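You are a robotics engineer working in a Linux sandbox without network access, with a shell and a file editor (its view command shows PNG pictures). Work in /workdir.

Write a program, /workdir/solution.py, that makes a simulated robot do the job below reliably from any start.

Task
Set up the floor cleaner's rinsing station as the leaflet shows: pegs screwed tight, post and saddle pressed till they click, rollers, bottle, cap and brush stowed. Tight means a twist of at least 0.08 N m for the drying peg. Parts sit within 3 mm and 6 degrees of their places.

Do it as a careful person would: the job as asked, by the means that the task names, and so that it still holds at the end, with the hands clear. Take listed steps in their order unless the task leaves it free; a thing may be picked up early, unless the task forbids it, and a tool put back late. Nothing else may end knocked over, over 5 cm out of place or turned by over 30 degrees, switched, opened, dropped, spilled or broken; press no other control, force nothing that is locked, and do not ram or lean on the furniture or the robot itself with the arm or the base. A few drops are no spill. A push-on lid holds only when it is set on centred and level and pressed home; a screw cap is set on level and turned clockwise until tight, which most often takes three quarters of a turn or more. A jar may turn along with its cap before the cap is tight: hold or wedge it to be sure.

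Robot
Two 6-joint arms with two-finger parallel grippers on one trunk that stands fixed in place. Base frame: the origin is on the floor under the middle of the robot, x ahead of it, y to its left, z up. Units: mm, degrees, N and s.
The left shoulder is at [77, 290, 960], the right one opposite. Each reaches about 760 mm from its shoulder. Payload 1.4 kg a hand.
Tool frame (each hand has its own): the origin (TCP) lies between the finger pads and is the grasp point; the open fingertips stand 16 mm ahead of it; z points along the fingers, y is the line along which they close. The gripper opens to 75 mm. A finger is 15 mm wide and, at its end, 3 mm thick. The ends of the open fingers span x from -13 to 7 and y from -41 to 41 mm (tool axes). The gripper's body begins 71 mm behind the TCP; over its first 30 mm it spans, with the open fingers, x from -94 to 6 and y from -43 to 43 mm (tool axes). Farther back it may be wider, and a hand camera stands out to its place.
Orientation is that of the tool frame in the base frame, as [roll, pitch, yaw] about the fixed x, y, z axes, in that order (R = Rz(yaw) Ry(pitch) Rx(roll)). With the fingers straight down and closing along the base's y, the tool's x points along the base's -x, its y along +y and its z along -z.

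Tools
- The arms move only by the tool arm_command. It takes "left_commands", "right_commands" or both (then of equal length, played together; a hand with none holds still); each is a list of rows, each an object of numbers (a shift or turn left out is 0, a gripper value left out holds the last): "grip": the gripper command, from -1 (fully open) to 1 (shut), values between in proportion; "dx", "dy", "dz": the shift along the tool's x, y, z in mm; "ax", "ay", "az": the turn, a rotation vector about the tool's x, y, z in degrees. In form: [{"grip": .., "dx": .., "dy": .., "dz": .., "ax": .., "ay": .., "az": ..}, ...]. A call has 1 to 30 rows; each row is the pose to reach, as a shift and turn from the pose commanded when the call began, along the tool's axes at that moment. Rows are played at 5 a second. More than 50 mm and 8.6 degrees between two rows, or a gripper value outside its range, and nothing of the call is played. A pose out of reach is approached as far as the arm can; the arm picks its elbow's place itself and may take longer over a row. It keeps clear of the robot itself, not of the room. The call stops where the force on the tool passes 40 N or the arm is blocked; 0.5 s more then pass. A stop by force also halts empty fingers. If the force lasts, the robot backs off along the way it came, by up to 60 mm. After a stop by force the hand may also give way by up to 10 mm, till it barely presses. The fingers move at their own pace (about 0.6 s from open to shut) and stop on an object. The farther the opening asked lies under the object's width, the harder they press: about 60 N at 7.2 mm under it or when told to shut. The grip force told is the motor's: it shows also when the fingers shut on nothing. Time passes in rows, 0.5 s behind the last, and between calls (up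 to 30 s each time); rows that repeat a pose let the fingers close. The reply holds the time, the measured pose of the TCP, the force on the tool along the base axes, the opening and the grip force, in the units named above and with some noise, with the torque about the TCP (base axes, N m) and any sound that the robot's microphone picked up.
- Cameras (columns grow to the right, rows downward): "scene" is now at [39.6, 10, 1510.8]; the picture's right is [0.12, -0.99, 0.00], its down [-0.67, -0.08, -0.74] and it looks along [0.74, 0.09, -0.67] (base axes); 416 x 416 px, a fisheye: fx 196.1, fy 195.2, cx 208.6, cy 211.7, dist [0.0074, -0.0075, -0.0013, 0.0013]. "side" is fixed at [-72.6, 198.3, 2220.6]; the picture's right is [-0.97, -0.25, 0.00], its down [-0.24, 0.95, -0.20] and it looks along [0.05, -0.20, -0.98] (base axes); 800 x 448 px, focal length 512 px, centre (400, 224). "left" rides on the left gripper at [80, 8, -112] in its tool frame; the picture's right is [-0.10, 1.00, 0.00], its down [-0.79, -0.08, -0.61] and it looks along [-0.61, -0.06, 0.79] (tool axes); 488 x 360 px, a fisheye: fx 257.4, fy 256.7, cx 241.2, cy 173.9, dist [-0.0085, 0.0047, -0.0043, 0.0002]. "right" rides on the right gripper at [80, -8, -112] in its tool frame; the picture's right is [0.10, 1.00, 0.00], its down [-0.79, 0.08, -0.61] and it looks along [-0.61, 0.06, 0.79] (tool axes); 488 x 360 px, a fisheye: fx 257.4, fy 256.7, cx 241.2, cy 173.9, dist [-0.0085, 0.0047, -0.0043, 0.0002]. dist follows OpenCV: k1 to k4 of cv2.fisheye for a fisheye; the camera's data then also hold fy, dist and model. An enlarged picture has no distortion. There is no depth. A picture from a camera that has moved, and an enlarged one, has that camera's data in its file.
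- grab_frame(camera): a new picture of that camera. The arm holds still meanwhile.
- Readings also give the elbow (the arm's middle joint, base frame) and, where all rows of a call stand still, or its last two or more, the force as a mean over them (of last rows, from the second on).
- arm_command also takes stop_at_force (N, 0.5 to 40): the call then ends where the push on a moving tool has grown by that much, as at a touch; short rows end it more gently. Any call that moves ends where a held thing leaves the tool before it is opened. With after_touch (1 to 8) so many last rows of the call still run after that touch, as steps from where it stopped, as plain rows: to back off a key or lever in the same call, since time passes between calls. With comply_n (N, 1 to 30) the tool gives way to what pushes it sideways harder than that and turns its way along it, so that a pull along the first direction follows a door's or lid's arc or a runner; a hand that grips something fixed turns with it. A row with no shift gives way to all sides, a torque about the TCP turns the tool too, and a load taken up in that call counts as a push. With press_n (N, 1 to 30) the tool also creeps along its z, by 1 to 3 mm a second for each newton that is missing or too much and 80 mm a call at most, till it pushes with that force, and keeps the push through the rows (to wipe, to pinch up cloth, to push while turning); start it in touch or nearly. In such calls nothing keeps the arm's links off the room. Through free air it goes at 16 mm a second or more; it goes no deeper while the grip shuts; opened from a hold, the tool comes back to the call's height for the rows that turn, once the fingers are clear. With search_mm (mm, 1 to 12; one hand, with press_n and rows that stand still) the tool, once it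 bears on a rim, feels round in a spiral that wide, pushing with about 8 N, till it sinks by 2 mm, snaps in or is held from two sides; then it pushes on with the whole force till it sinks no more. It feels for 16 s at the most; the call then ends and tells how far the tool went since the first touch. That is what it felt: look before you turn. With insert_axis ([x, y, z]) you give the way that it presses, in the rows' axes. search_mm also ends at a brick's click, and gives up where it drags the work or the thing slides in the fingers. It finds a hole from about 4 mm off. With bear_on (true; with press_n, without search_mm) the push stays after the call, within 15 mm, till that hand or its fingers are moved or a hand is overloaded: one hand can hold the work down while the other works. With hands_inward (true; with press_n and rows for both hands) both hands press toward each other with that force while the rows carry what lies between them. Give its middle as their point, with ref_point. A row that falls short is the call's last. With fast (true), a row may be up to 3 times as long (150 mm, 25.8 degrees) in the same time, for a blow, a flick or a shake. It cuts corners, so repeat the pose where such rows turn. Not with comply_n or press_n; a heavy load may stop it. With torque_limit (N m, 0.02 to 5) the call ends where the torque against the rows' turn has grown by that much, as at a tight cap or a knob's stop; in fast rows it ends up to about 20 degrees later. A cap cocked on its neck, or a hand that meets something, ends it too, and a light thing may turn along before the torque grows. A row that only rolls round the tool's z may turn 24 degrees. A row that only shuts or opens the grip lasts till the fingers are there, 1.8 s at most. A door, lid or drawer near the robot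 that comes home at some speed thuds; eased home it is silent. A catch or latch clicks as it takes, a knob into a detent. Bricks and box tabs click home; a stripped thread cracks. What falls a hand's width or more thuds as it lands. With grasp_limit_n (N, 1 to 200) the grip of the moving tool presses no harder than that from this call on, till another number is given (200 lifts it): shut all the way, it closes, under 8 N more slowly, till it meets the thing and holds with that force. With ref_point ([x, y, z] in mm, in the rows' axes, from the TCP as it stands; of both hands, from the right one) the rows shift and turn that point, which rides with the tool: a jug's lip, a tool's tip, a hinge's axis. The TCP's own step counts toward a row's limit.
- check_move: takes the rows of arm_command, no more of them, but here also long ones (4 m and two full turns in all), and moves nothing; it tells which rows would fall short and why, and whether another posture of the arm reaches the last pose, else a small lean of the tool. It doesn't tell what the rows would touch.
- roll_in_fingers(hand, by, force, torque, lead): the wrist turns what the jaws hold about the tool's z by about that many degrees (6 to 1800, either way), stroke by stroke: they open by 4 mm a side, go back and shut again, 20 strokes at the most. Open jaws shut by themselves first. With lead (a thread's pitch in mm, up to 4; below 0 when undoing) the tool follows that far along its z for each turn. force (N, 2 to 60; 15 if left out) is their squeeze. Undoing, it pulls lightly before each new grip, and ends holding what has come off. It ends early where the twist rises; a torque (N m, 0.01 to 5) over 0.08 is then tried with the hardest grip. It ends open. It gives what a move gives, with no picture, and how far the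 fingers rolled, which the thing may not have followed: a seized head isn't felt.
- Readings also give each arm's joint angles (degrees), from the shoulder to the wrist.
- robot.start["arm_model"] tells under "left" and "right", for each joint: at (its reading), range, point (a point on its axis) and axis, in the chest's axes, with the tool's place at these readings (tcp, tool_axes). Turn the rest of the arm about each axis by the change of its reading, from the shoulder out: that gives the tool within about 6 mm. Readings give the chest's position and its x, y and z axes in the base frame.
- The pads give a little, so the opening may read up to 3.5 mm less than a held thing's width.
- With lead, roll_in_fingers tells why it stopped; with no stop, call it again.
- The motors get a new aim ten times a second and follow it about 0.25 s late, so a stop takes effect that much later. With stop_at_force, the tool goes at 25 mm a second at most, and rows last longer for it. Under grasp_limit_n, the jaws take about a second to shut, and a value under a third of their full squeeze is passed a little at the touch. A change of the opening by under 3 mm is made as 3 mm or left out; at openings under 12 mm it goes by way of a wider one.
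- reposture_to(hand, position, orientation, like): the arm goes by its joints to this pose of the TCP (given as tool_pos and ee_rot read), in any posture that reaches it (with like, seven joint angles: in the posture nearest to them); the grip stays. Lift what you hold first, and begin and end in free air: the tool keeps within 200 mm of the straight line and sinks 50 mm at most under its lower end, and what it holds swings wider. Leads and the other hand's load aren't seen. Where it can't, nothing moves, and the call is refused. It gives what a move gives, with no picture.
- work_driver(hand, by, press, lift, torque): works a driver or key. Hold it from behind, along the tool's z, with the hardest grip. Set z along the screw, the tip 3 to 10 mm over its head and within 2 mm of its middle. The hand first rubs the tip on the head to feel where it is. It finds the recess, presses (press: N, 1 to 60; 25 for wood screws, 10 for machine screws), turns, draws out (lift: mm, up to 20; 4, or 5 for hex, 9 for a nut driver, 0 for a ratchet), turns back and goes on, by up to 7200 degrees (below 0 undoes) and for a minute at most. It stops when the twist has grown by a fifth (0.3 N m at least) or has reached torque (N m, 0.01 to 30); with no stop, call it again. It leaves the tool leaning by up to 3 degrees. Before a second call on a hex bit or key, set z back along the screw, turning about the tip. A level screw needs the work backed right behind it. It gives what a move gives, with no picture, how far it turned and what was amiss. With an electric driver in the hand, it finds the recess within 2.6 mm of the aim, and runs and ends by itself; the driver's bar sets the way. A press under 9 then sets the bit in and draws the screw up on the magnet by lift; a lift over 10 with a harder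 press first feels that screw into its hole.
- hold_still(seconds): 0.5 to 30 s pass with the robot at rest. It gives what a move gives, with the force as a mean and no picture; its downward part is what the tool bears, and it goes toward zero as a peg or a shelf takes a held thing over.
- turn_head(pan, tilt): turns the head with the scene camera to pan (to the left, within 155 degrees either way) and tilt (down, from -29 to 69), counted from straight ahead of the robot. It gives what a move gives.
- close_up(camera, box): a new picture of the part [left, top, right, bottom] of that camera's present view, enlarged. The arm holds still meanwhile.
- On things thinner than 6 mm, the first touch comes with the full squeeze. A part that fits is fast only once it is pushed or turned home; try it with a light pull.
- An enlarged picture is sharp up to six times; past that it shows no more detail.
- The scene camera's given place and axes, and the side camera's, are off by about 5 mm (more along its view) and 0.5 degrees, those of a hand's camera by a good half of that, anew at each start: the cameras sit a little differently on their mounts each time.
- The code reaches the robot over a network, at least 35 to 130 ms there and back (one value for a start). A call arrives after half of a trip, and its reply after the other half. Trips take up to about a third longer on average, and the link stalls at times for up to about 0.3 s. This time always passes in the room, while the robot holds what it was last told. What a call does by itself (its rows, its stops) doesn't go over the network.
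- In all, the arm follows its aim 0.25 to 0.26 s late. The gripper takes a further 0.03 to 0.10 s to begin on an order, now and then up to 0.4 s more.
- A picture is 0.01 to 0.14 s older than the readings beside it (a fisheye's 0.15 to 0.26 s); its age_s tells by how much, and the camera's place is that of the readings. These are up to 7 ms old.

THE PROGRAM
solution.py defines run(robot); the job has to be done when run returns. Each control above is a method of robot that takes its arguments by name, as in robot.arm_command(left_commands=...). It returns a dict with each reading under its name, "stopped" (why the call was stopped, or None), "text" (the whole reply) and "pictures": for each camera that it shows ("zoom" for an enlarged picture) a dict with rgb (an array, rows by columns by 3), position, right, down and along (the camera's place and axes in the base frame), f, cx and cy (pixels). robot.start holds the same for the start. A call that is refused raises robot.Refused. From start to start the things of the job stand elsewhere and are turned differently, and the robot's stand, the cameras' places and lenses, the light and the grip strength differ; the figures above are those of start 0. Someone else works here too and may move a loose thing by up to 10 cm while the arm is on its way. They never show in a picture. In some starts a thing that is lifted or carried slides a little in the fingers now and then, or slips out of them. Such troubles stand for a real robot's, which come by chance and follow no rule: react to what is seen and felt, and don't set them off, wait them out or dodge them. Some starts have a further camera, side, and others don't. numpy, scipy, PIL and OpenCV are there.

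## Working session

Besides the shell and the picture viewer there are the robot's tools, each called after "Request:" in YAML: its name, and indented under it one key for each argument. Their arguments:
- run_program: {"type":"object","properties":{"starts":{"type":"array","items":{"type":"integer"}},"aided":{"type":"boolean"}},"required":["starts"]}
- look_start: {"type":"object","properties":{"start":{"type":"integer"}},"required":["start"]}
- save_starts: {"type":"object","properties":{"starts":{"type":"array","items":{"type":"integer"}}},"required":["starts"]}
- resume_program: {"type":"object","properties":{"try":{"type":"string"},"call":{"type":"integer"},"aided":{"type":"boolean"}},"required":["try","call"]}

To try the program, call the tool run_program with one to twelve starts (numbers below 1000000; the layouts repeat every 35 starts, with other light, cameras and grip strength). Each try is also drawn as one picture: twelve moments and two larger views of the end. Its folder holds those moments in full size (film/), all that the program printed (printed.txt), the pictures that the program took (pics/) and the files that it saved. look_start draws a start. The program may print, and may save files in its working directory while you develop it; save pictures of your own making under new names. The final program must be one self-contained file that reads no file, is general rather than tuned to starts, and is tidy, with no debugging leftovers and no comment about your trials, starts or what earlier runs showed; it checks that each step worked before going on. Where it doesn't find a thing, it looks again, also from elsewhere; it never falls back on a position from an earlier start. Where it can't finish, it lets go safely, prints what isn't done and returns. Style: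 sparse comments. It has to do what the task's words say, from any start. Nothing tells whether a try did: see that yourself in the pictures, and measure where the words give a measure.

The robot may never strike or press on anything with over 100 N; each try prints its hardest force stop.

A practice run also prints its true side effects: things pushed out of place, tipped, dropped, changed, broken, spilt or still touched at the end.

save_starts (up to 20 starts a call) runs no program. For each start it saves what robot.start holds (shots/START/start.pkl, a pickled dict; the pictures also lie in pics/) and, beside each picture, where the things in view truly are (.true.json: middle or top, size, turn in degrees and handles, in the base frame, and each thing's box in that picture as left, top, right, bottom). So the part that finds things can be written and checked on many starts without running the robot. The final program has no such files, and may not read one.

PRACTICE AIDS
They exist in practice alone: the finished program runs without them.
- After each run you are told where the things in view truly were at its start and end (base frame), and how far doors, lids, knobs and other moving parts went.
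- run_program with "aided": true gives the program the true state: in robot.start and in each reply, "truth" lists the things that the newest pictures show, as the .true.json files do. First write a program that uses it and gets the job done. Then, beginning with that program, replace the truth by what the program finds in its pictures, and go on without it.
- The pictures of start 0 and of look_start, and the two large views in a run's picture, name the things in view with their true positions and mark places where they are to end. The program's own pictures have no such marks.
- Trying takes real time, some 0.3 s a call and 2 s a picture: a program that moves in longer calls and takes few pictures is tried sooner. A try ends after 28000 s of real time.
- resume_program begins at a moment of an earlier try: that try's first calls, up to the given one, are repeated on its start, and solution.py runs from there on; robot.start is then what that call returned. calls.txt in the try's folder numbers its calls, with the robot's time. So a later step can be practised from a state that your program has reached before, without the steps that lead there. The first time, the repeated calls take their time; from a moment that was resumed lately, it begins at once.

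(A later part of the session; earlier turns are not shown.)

Request:
run_program:
  starts: [16,76,77,14,82]
  aided: true

```text
start 16: the program ran to its end; ended at 2537 s after 2067 calls; force stops 0; side effects: none; picture: runs/020_start16/film.png
truly, at the start (base frame, mm): station foot middle [365.0, -86.0, 765.0], turned -83.0 degrees; rinsing trough middle [224.0, 236.0, 765.0], turned -92.0 degrees; scrubbing plate middle [316.0, 233.0, 770.0], turned -92.0 degrees; long roller middle [441.0, -406.0, 813.0], turned -110.0 degrees; long roller middle [465.0, -482.0, 813.0], turned -91.0 degrees; small floor wash bottle middle [342.0, -398.0, 803.0], turned 67.0 degrees; measuring cap middle [213.0, -472.0, 755.0], turned -123.0 degrees; cleaning brush middle [359.0, -475.0, 811.0], turned -91.0 degrees; parking post middle [435.0, 161.0, 759.0], turned -74.0 degrees; parking saddle middle [459.0, 265.0, 760.0], turned -73.0 degrees; drying peg middle [255.0, -333.0, 790.0], turned -91.0 degrees; drying peg middle [254.0, -399.0, 790.0], turned -91.0 degrees; parts tray middle [358.0, -425.0, 752.0], turned -91.0 degrees; parts tray middle [342.0, 232.0, 746.0], turned -92.0 degrees
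truly, at the end (base frame, mm): station foot middle [388.0, -89.0, 765.0], turned -91.0 degrees; rinsing trough middle [320.0, -88.0, 779.0], turned -91.0 degrees; scrubbing plate middle [321.0, -87.0, 788.0], turned -91.0 degrees; long roller middle [441.0, -406.0, 813.0], turned -110.0 degrees; long roller middle [465.0, -482.0, 813.0], turned -91.0 degrees; small floor wash bottle middle [342.0, -398.0, 803.0], turned 67.0 degrees; measuring cap middle [213.0, -472.0, 755.0], turned -123.0 degrees; cleaning brush middle [359.0, -475.0, 811.0], turned -91.0 degrees; parking post middle [456.0, -91.0, 821.0], turned 89.0 degrees; parking saddle middle [456.0, -91.0, 893.0], turned 89.0 degrees; drying peg middle [450.0, -183.0, 806.0], turned -91.0 degrees; drying peg middle [454.0, 1.0, 806.0], turned -180.0 degrees; parts tray middle [358.0, -425.0, 752.0], turned -91.0 degrees; parts tray middle [342.0, 232.0, 746.0], turned -92.0 degrees

start 76: the program ran to its end; ended at 2180 s after 1722 calls; force stops 0; side effects: none; picture: runs/020_start76/film.png
truly, at the start (base frame, mm): station foot middle [489.0, 102.0, 765.0], turned -101.0 degrees; rinsing trough middle [375.0, 439.0, 765.0], turned -95.0 degrees; scrubbing plate middle [500.0, 448.0, 770.0], turned -97.0 degrees; long roller middle [607.0, -118.0, 813.0], turned -27.0 degrees; long roller middle [563.0, -257.0, 813.0], turned -173.0 degrees; small floor wash bottle middle [508.0, -168.0, 803.0], turned 11.0 degrees; measuring cap middle [390.0, -299.0, 755.0], turned -2.0 degrees; cleaning brush middle [504.0, -265.0, 811.0], turned -90.0 degrees; parking post middle [609.0, 348.0, 759.0], turned -18.0 degrees; parking saddle middle [594.0, 447.0, 760.0], turned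 84.0 degrees; drying peg middle [397.0, -125.0, 790.0], turned -90.0 degrees; drying peg middle [397.0, -191.0, 790.0], turned -90.0 degrees; parts tray middle [492.0, 429.0, 746.0], turned -95.0 degrees; parts tray middle [502.0, -215.0, 752.0], turned -90.0 degrees
truly, at the end (base frame, mm): station foot middle [483.0, 108.0, 765.0], turned -98.0 degrees; rinsing trough middle [415.0, 118.0, 779.0], turned 82.0 degrees; scrubbing plate middle [416.0, 118.0, 788.0], turned -98.0 degrees; long roller middle [607.0, -118.0, 813.0], turned -27.0 degrees; long roller middle [563.0, -257.0, 813.0], turned -173.0 degrees; small floor wash bottle middle [508.0, -168.0, 803.0], turned 11.0 degrees; measuring cap middle [390.0, -299.0, 755.0], turned -2.0 degrees; cleaning brush middle [504.0, -265.0, 811.0], turned -90.0 degrees; parking post middle [550.0, 99.0, 821.0], turned 82.0 degrees; parking saddle middle [550.0, 99.0, 893.0], turned 83.0 degrees; drying peg middle [559.0, 191.0, 806.0], turned -48.0 degrees; drying peg middle [534.0, 8.0, 806.0], turned -61.0 degrees; parts tray middle [493.0, 429.0, 746.0], turned -95.0 degrees

start 77: the program ran to its end; ended at 2184 s after 1766 calls; force stops 0; side effects: none; picture: runs/020_start77/film.png
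truly, at the start (base frame, mm): station foot middle [441.0, -13.0, 765.0], turned -3.0 degrees; rinsing trough middle [334.0, 291.0, 765.0], turned -91.0 degrees; scrubbing plate middle [426.0, 289.0, 770.0], turned -91.0 degrees; long roller middle [653.0, -260.0, 809.0], turned 137.0 degrees; long roller middle [502.0, -363.0, 813.0], turned 17.0 degrees; small floor wash bottle middle [448.0, -279.0, 803.0], turned -108.0 degrees; measuring cap middle [324.0, -364.0, 755.0], turned 154.0 degrees; cleaning brush middle [435.0, -341.0, 811.0], turned -90.0 degrees; parking post middle [555.0, 276.0, 759.0], turned 168.0 degrees; parking saddle middle [523.0, 342.0, 767.0], turned -91.0 degrees; drying peg middle [328.0, -202.0, 790.0], turned -90.0 degrees; drying peg middle [328.0, -268.0, 790.0], turned -90.0 degrees; parts tray middle [452.0, 289.0, 746.0], turned -91.0 degrees; parts tray middle [433.0, -291.0, 752.0], turned -90.0 degrees
truly, at the end (base frame, mm): station foot middle [424.0, -4.0, 765.0], turned -2.0 degrees; rinsing trough middle [423.0, -72.0, 779.0], turned -2.0 degrees; scrubbing plate middle [423.0, -71.0, 788.0], turned 178.0 degrees; long roller middle [653.0, -260.0, 809.0], turned 137.0 degrees; long roller middle [502.0, -363.0, 813.0], turned 17.0 degrees; small floor wash bottle middle [448.0, -279.0, 803.0], turned -108.0 degrees; measuring cap middle [324.0, -363.0, 755.0], turned 154.0 degrees; cleaning brush middle [435.0, -341.0, 811.0], turned -90.0 degrees; parking post middle [426.0, 64.0, 821.0], turned -1.0 degrees; parking saddle middle [426.0, 64.0, 893.0], turned 178.0 degrees; drying peg middle [518.0, 58.0, 806.0], turned -39.0 degrees; drying peg middle [334.0, 63.0, 806.0], turned -24.0 degrees; parts tray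 middle [433.0, -291.0, 752.0], turned -90.0 degrees

start 14: the program ran to its end; ended at 2173 s after 1739 calls; force stops 0; side effects: none; picture: runs/020_start14/film.png
truly, at the start (base frame, mm): station foot middle [425.0, -54.0, 765.0], turned -101.0 degrees; rinsing trough middle [359.0, 259.0, 765.0], turned -87.0 degrees; scrubbing plate middle [451.0, 264.0, 770.0], turned -87.0 degrees; long roller middle [542.0, -322.0, 813.0], turned -33.0 degrees; long roller middle [552.0, -427.0, 813.0], turned 124.0 degrees; small floor wash bottle middle [450.0, -352.0, 803.0], turned -145.0 degrees; measuring cap middle [308.0, -410.0, 755.0], turned -180.0 degrees; cleaning brush middle [446.0, -433.0, 811.0], turned -93.0 degrees; parking post middle [618.0, 206.0, 759.0], turned 5.0 degrees; parking saddle middle [606.0, 309.0, 760.0], turned -19.0 degrees; drying peg middle [346.0, -288.0, 790.0], turned -93.0 degrees; drying peg middle [343.0, -354.0, 790.0], turned -93.0 degrees; parts tray middle [446.0, -383.0, 752.0], turned -93.0 degrees; parts tray middle [477.0, 266.0, 746.0], turned -87.0 degrees; leaflet middle [754.0, -151.0, 873.0], turned -91.0 degrees
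truly, at the end (base frame, mm): station foot middle [425.0, -53.0, 765.0], turned -100.0 degrees; rinsing trough middle [359.0, -41.0, 779.0], turned -100.0 degrees; scrubbing plate middle [359.0, -40.0, 788.0], turned -100.0 degrees; long roller middle [542.0, -322.0, 813.0], turned -33.0 degrees; long roller middle [552.0, -427.0, 813.0], turned 124.0 degrees; small floor wash bottle middle [450.0, -352.0, 803.0], turned -145.0 degrees; measuring cap middle [308.0, -410.0, 755.0], turned -180.0 degrees; cleaning brush middle [446.0, -433.0, 811.0], turned -93.0 degrees; parking post middle [492.0, -64.0, 821.0], turned 79.0 degrees; parking saddle middle [492.0, -64.0, 893.0], turned 80.0 degrees; drying peg middle [472.0, -154.0, 806.0], turned -77.0 degrees; drying peg middle [504.0, 27.0, 806.0], turned -22.0 degrees; parts tray middle [446.0, -383.0, 752.0], turned -93.0 degrees

start 82: the program ran to its end; ended at 2126 s after 1566 calls; force stops 0; side effects: none; picture: runs/020_start82/film.png
truly, at the start (base frame, mm): station foot middle [287.0, -98.0, 765.0], turned 102.0 degrees; rinsing trough middle [259.0, 221.0, 765.0], turned -92.0 degrees; scrubbing plate middle [351.0, 217.0, 770.0], turned -92.0 degrees; long roller middle [452.0, -347.0, 813.0], turned -121.0 degrees; long roller middle [462.0, -494.0, 813.0], turned 0.0 degrees; small floor wash bottle middle [336.0, -352.0, 803.0], turned 172.0 degrees; measuring cap middle [323.0, -450.0, 755.0], turned 19.0 degrees; cleaning brush middle [374.0, -471.0, 811.0], turned -87.0 degrees; parking post middle [504.0, 149.0, 759.0], turned 4.0 degrees; parking saddle middle [504.0, 271.0, 760.0], turned 132.0 degrees; drying peg middle [260.0, -336.0, 790.0], turned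 -87.0 degrees; drying peg middle [264.0, -402.0, 790.0], turned -87.0 degrees; parts tray middle [377.0, 215.0, 746.0], turned -92.0 degrees; parts tray middle [370.0, -421.0, 752.0], turned -87.0 degrees; leaflet middle [689.0, -67.0, 873.0], turned -93.0 degrees
truly, at the end (base frame, mm): station foot middle [287.0, -97.0, 765.0], turned 101.0 degrees; rinsing trough middle [354.0, -84.0, 779.0], turned -79.0 degrees; scrubbing plate middle [354.0, -85.0, 788.0], turned -79.0 degrees; long roller middle [452.0, -347.0, 813.0], turned -121.0 degrees; long roller middle [462.0, -494.0, 813.0], turned 0.0 degrees; small floor wash bottle middle [336.0, -352.0, 803.0], turned 172.0 degrees; measuring cap middle [323.0, -450.0, 755.0], turned 19.0 degrees; cleaning brush middle [374.0, -471.0, 811.0], turned -87.0 degrees; parking post middle [220.0, -111.0, 821.0], turned 101.0 degrees; parking saddle middle [220.0, -111.0, 893.0], turned -78.0 degrees; drying peg middle [242.0, -200.0, 806.0], turned -152.0 degrees; drying peg middle [207.0, -20.0, 806.0], turned -44.0 degrees; parts tray middle [370.0, -421.0, 752.0], turned -87.0 degrees
```

```bash
cd /workdir && ls && wc -l src/*.py && grep -h "TRIAL\|AFTER" runs/020*/dev.txt | head -150; cat exp/e8.py
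```

```text
__pycache__
exp
pics
py
runs
shots
solution.py
src
start0
tools
v
  138 src/a_geom.py
  144 src/b_shape.py
  139 src/c_parts.py
  336 src/d_vision.py
  210 src/e_detect.py
  184 src/f_arm.py
  222 src/g_plan.py
  484 src/h_job.py
 1857 total
  AFTER slid 0.4 0.3 foot 0.2
TRIAL trough f6 3.6 10.4 10.7 tilt 0.6 
  AFTER slid 1.4 0.3 foot 0.5
TRIAL trough old 10.2 9.1 9.9 tilt 0.6 
  AFTER slid 0.6 0.4 foot 0.2
TRIAL trough f3w 4.5 10.0 10.8 tilt 0.7 
  AFTER slid 0.3 0.3 foot 0.6
TRIAL trough f3 6.0 10.7 10.5 tilt 0.1 
  AFTER slid 0.6 0.1 foot 0.4
TRIAL trough f6 11.1 10.4 10.6 tilt 0.6 
  AFTER slid 0.3 0.1 foot 0.2
TRIAL trough old 5.2 9.6 9.2 tilt 0.3 
  AFTER slid 0.1 0.2 foot 0.5
TRIAL trough f3 6.8 10.5 10.1 tilt 0.2 
  AFTER slid 1.0 0.1 foot 0.6
TRIAL trough f3w 10.6 11.1 10.4 tilt 0.3 
  AFTER slid 0.2 0.2 foot 0.5
TRIAL trough f3 5.3 11.1 11.1 tilt 0.5 
  AFTER slid 0.7 0.2 foot 0.6
TRIAL trough f3w 11.0 10.3 10.5 tilt 0.3 
  AFTER slid 0.5 0.3 foot 0.1
TRIAL trough f6 4.7 10.0 10.4 tilt 0.7 
  AFTER slid 0.3 0.3 foot 0.5
TRIAL trough old 11.5 11.2 10.5 tilt 0.3 
  AFTER slid 0.4 0.3 foot 0.3
TRIAL plate f6 8.2 32.5 31.2 tilt 1.1 
  AFTER slid 1.1 0.4 foot 0.8
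TRIAL plate f3w 12.3 27.8 28.1 tilt 0.5 
  AFTER slid 0.9 0.3 foot 0.6
TRIAL plate old 11.4 11.8 11.7 tilt 1.0 
  AFTER slid 0.5 0.3 foot 0.3
TRIAL plate f3 12.1 29.3 29.6 tilt 1.2 
  AFTER slid 1.1 0.2 foot 0.2
TRIAL plate old 8.6 10.3 8.5 tilt 1.6 
  AFTER slid 1.3 0.4 foot 0.4
TRIAL plate f3w 10.4 26.6 27.8 tilt 0.8 
  AFTER slid 0.8 0.1 foot 0.5
TRIAL plate f6 9.1 33.3 32.7 tilt 1.0 
  AFTER slid 0.8 0.1 foot 0.5
TRIAL plate f3 9.4 25.0 24.4 tilt 1.4 
  AFTER slid 1.0 0.3 foot 0.2
TRIAL plate f3w 11.5 30.2 29.5 tilt 1.9 
  AFTER slid 0.8 0.2 foot 0.5
TRIAL plate f6 10.6 36.0 36.1 tilt 2.0 
  AFTER slid 0.9 0.2 foot 0.7
TRIAL plate f3 11.6 28.8 27.8 tilt 0.9 
  AFTER slid 1.3 0.1 foot 0.4
TRIAL plate old 11.2 10.5 8.5 tilt 1.4 
  AFTER slid 0.7 0.4 foot 0.2
TRIAL peg f6 3.0 5.2 5.7 tilt 0.2 
  AFTER slid 0.2 0.3 foot 0.1
TRIAL peg f3w 6.7 5.9 5.6 tilt 0.2 
  AFTER slid 1.5 5.8 foot 0.0
TRIAL peg f3 7.1 6.1 5.4 tilt 0.2 
  AFTER slid 0.8 1.0 foot 0.0
TRIAL peg old 5.9 5.7 5.6 tilt 0.3 
  AFTER slid 0.1 0.2 foot 0.1
TRIAL peg old 2.5 5.4 5.6 tilt 0.2 
  AFTER slid 0.4 0.1 foot 0.1
TRIAL peg f3 5.2 4.7 5.5 tilt 0.2 
  AFTER slid 0.2 0.2 foot 0.2
TRIAL peg f6 6.4 5.9 5.6 tilt 0.3 
  AFTER slid 0.2 0.2 foot 0.1
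TRIAL peg f3w 6.4 5.3 5.6 tilt 0.2 
  AFTER slid 0.9 2.9 foot 0.2
TRIAL peg old 7.1 6.8 5.5 tilt 0.1 
  AFTER slid 0.1 0.3 foot 0.0
TRIAL peg f6 5.7 4.3 5.6 tilt 0.1 
  AFTER slid 1.1 0.5 foot 0.1
TRIAL peg f3 6.5 6.6 5.5 tilt 0.1 
  AFTER slid 0.0 0.3 foot 0.1
TRIAL peg f3w 2.7 5.9 5.7 tilt 0.1 
  AFTER slid 0.1 0.1 foot 0.1
TRIAL post f3 9.9 22.1 22.5 tilt 0.5 
  AFTER slid 0.2 0.1 foot 0.1
TRIAL post f6 12.1 22.4 22.5 tilt 0.5 
  AFTER slid 0.3 0.1 foot 0.2
TRIAL post f3w 12.2 22.6 22.5 tilt 0.3 
  AFTER slid 0.6 0.3 foot 0.2
TRIAL post old 4.2 13.0 13.2 tilt 0.4 
  AFTER slid 0.4 0.3 foot 0.3
TRIAL post f3w 5.4 21.4 19.7 tilt 0.6 
  AFTER slid 0.1 0.1 foot 0.1
TRIAL post f6 4.8 21.7 21.8 tilt 0.4 
  AFTER slid 0.6 0.9 foot 0.1
TRIAL post old 13.3 11.2 11.2 tilt 0.1 
  AFTER slid 0.1 0.2 foot 0.2
TRIAL post f3 11.5 22.4 22.6 tilt 0.5 
  AFTER slid 0.3 0.2 foot 0.1
TRIAL post f3w 4.6 22.6 22.0 tilt 0.7 
  AFTER slid 0.2 0.2 foot 0.1
TRIAL post f6 6.5 24.0 22.6 tilt 0.2 
  AFTER slid 0.7 0.7 foot 0.2
TRIAL post f3 13.2 22.6 22.4 tilt 0.5 
  AFTER slid 0.2 0.1 foot 0.1
TRIAL post old 4.8 13.2 13.1 tilt 0.5 
  AFTER slid 0.2 0.2 foot 0.2
TRIAL saddle f3 1.8 12.8 12.9 tilt 1.4 
  AFTER slid 0.3 0.4 foot 0.2
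TRIAL saddle f6 4.1 12.0 12.5 tilt 0.6 
  AFTER slid 0.3 0.5 foot 0.3
TRIAL saddle old 6.8 10.0 9.4 tilt 0.9 
  AFTER slid 0.3 0.3 foot 0.1
TRIAL saddle f3w 7.0 13.4 12.5 tilt 0.5 
  AFTER slid 0.1 0.4 foot 0.5
TRIAL saddle f3 5.2 12.5 12.9 tilt 1.2 
  AFTER slid 0.5 0.4 foot 0.0
TRIAL saddle old 6.2 8.9 9.1 tilt 1.1 
  AFTER slid 0.2 0.3 foot 0.0
TRIAL saddle f6 11.0 12.2 12.5 tilt 0.8 
  AFTER slid 0.3 0.4 foot 0.3
TRIAL saddle f3w 9.6 12.4 12.7 tilt 0.7 
  AFTER slid 0.3 0.6 foot 0.3
TRIAL saddle f3 4.9 12.1 12.8 tilt 0.7 
  AFTER slid 1.4 0.7 foot 0.3
TRIAL saddle old 10.9 13.5 12.6 tilt 0.8 
  AFTER slid 0.4 0.4 foot 0.3
TRIAL saddle f3w 10.8 12.4 12.7 tilt 0.1 
  AFTER slid 0.5 0.7 foot 0.2
TRIAL saddle f6 4.8 12.6 12.7 tilt 0.0 
  AFTER slid 0.4 0.2 foot 0.3
TRIAL trough f6 3.1 9.3 9.3 tilt 0.3 
  AFTER slid 1.2 0.1 foot 0.2
TRIAL trough old 4.2 8.8 9.0 tilt 1.7 
  AFTER slid 0.4 0.5 foot 0.6
TRIAL trough f3w 7.3 9.9 9.6 tilt 1.3 
  AFTER slid 0.2 0.3 foot 0.2
TRIAL trough f3 5.4 4.7 4.6 tilt 2.4 
  AFTER slid 0.6 0.5 foot 0.2
TRIAL trough f6 10.6 10.0 10.4 tilt 0.0 
  AFTER slid 0.3 0.2 foot 0.0
TRIAL trough old 11.1 10.2 10.6 tilt 0.2 
  AFTER slid 0.7 0.3 foot 0.5
TRIAL trough f3 11.5 11.0 10.6 tilt 0.4 
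  AFTER slid 0.6 0.4 foot 0.1
TRIAL trough f3w 11.2 11.0 10.5 tilt 0.1 
  AFTER slid 0.5 0.3 foot 0.5
TRIAL trough f3 11.2 10.6 11.0 tilt 0.1 
  AFTER slid 0.7 0.4 foot 0.4
TRIAL trough f3w 7.5 10.1 11.0 tilt 0.2 
  AFTER slid 0.5 0.4 foot 0.3
TRIAL trough f6 11.4 11.5 10.7 tilt 0.1 
  AFTER slid 0.4 0.2 foot 0.6
TRIAL trough old 5.8 10.5 9.4 tilt 0.6 
  AFTER slid 0.5 0.1 foot 0.4
TRIAL plate f6 9.2 35.7 35.1 tilt 1.4 
  AFTER slid 0.6 0.5 foot 0.3
TRIAL plate f3w 7.9 21.5 21.1 tilt 1.0 
  AFTER slid 0.9 0.3 foot 0.2
TRIAL plate old 10.7 11.7 12.9 tilt 0.6 

# ---- insertion strategies
_insert=Job.insert;_r=np.random.default_rng(5)
def strat(arm,T,name):
    k=np.arange(18)
    if name=='old':
        return arm.play(arm.solve(pose(np.array([rot(Z*60*i)@X*min(1+i/4,17-i) for i in k]))@T))
    N,R,W={'f3':(3,3.5,0),'f6':(6,2.0,1.2),'f3w':(3,2.0,1.2)}[name]
    amp=np.minimum(np.minimum(0.4+k/12,(17-k)/4),1);T=shift(z=arm.tool[2,3]-T[2,3]-3)@T
    P=np.array([nudged(T,np.r_[rot(Z*75*i)@X*R*a,0,0,W*a*math.sin(i*0.8)*(not arm.held.kind.round)]) for i,a in zip(k,amp)])
    arm.play(arm.solve(P)+np.outer(np.minimum((k+1)/5,1),yielding(arm.hand,arm.q,-N*UPWARD)))
    arm.relax()
def insert(self,arm,seat,hosts):
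    part,entry=arm.held,arm.held.kind.entry
    if part.kind in (TROUGH,PLATE,POST,SADDLE) and not getattr(part,'tried',0) or part.kind is PEG and 3 not in self.placed:
        part.tried=1;above=self.hover(arm,seat,final=True);h=lambda:(part.pose-seat.world)[2,3]
        arm.glide(above(entry+HOVER),6);arm.settle(1.0);self.look(arm,part,IN_HAND,hosts,seat.world[:3,3])
        for rep in range(3):
            off=rot(Z*_r.uniform(0,360))@X*1.3
            for name in _r.permutation(['old','f3','f6','f3w']):
                if arm.clicked:return
                arm.glide(above(entry+6),6);arm.settle(1.0);b=part.frame.local;fb=self.foot.pose;self.look(arm,part,IN_HAND,hosts,seat.world[:3,3])
                d=gap(b,part.frame.local);print('  AFTER slid %.1f %.1f foot %.1f'%(norm(d[:3]),norm(d[3:]),norm(gap(fb,self.foot.pose)[:3])))
                arm.glide(pose(off)@above(entry+2),3);arm.settle(0.6);arm.glide(pose(off)@above(entry-10),4);h0=h()
                strat(arm,arm.target,name);h1=h();self.look(arm,part,IN_HAND,hosts,seat.world[:3,3])
                print('TRIAL',part.kind.name.split()[-1],name,'%.1f %.1f %.1f'%(entry-h0,entry-h1,entry-h()),'tilt %.1f'%angle_between(part.pose[:3,2],Z),arm.sounds)
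                if not arm.clicked:arm.glide(above(h()),4)
        if arm.clicked:return
        arm.glide(above(entry+HOVER),6)
    _insert(self,arm,seat,hosts)
Job.insert=insert
for s in range(7,12):del STEPS[s]
SPIRAL=SPIRAL*(1,1,0)
```

```bash
cd /workdir && tail -40 /tmp/t1.txt; tail -40 /tmp/t2.txt; ps aux | grep tumble | head
```

```text
70 19 post 2 [411. 378.] 319 744 L20 1s
71 3 peg 1 [ 273. -109.] 333 740 FAIL 34s
72 3 brush 1 [ 520. -266.] 200 744 R31 0s
73 8 roller 1 [ 588. -217.] 17 744 R36 0s
74 7 bottle 1 [ 493. -328.] 166 744 R31 1s
75 4 bottle 1 [ 433. -290.] 199 744 R31 1s
76 13 roller 1 [ 586. -276.] 41 744 R41>R22 8s
77 13 trough 1 [293. 309.] -86 740 FAIL 3s
78 5 post 1 [574. 215.] 148 740 L20>L30 10s
79 10 peg 1 [ 304. -305.] 104 744 FAIL 27s
80 14 trough 1 [417. 179.] -66 757 FAIL 2s
81 16 cap 1 [ 240. -456.] 47 744 R22 0s
82 14 trough 1 [372. 253.] -98 744 FAIL 3s
83 16 cap 1 [ 211. -458.] 350 744 R31 0s
84 9 saddle 1 [432. 137.] 173 740 L30 0s
85 17 brush 1 [ 532. -398.] 99 744 R14>R31 10s
86 7 roller 1 [ 652. -217.] 323 740 R51 5s
87 5 trough 1 [268. 295.] -82 757 FAIL 2s
88 17 peg 1 [ 313. -314.] 21 744 FAIL 26s
89 13 bottle 1 [ 463. -289.] 177 744 R22 1s
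90 8 brush 1 [ 484. -290.] 309 744 R10>R31 7s
91 3 post 2 [446. 151.] 287 758 L20>L30 15s
92 5 saddle 1 [538. 400.] 18 744 L10>L30 8s
93 2 bottle 1 [ 500. -299.] 280 744 R51 1s
94 15 cap 2 [ 276. -417.] 63 744 FAIL 12s
95 10 cap 1 [ 435. -330.] 132 744 R22 0s
96 0 roller 1 [ 613. -150.] 71 740 R36>R22 5s
97 3 peg 1 [248.  20.] 313 740 FAIL 31s
98 8 plate 0 [471. 367.] -88 744 L10 0s
99 14 trough 1 [364. 212.] -87 757 FAIL 3s
100 18 peg 1 [ 403. -209.] 151 757 FAIL 39s
101 2 peg 1 [ 356. -260.] 263 744 FAIL 28s
102 16 cap 1 [ 344. -310.] 297 744 R31 1s
103 18 peg 1 [ 359. -273.] 294 744 FAIL 29s
104 10 cap 2 [ 344. -322.] 316 744 FAIL 13s
105 2 post 1 [737. 262.] 240 740 L41r>L30 7s
106 16 plate 0 [290. 231.] -100 744 L10 0s
107 19 bottle 1 [ 414. -192.] 116 744 L36 2s
108 7 trough 1 [341. 282.] -99 744 FAIL 3s
109 18 cap 2 [ 372. -332.] 62 744 FAIL 12s
70 19 bottle 1 [ 346. -220.] 76 744 R22 1s
71 14 roller 1 [ 557. -367.] 336 744 R14>R41 11s
72 18 peg 1 [ 203. -266.] 178 740 FAIL 30s
73 6 post 2 [525. 373.] 90 744 L10>R30 11s
74 18 cap 1 [ 284. -412.] 333 744 R31 0s
75 13 cap 1 [ 434. -313.] 259 744 R31 0s
76 2 roller 1 [ 520. -253.] 53 744 R31>L22 8s
77 17 peg 1 [ 267. -184.] 169 740 FAIL 27s
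78 18 brush 1 [ 372. -327.] 159 744 R22 1s
79 9 post 2 [536.  79.] 312 740 L30>L20 14s
80 12 roller 1 [ 455. -463.] 21 744 R14>L41 9s
81 3 peg 1 [ 341. -116.] 280 740 FAIL 31s
82 5 bottle 1 [ 442. -136.] 181 744 R10>R22 12s
83 3 bottle 1 [ 493. -255.] 278 744 R41 1s
84 15 brush 1 [ 382. -348.] 129 744 R22 0s
85 16 saddle 1 [462. 302.] 268 744 L0>L30 7s
86 6 roller 1 [701. -80.] 23 740 FAIL 17s
87 15 plate 0 [283. 286.] -120 744 L10 1s
88 10 brush 1 [ 337. -318.] 84 744 R22 0s
89 13 cap 2 [ 452. -292.] 149 744 FAIL 8s
90 1 peg 1 [ 266. -236.] 338 744 FAIL 25s
91 10 peg 1 [ 360. -381.] 293 744 FAIL 26s
92 4 post 2 [461. 354.] 25 744 L0>L30>L10 34s
93 5 trough 1 [350. 348.] -44 757 FAIL 3s
94 3 roller 1 [ 561. -340.] 301 744 R51>L30 7s
95 5 roller 1 [ 560. -197.] 342 744 R31 1s
96 19 saddle 2 [414. 428.] 302 744 L30 1s
97 13 roller 1 [ 608. -189.] 161 744 R30>R22 4s
98 0 bottle 1 [ 479. -281.] 243 744 R51 1s
99 12 saddle 3 [463. 287.] 26 744 L50>L40>R10 23s
100 17 post 1 [435. 342.] 47 744 L20 1s
101 3 peg 1 [ 402. -192.] 355 744 FAIL 31s
102 1 roller 1 [ 468. -328.] 167 744 R14>R22 8s
103 16 roller 1 [ 453. -437.] 251 744 R36 0s
104 16 peg 1 [ 303. -375.] 360 744 FAIL 29s
105 2 cap 2 [ 453. -118.] 338 758 R40>L31 5s
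106 18 brush 1 [ 396. -382.] 218 744 R14>R31 9s
107 17 post 1 [470. 320.] 319 744 L40 1s
108 17 trough 1 [377. 343.] -90 744 FAIL 2s
109 2 peg 1 [ 451. -144.] 172 758 FAIL 24s
agent     6713  0.0  0.0   4320  2644 ?        S    19:12   0:00 grep tumble
```

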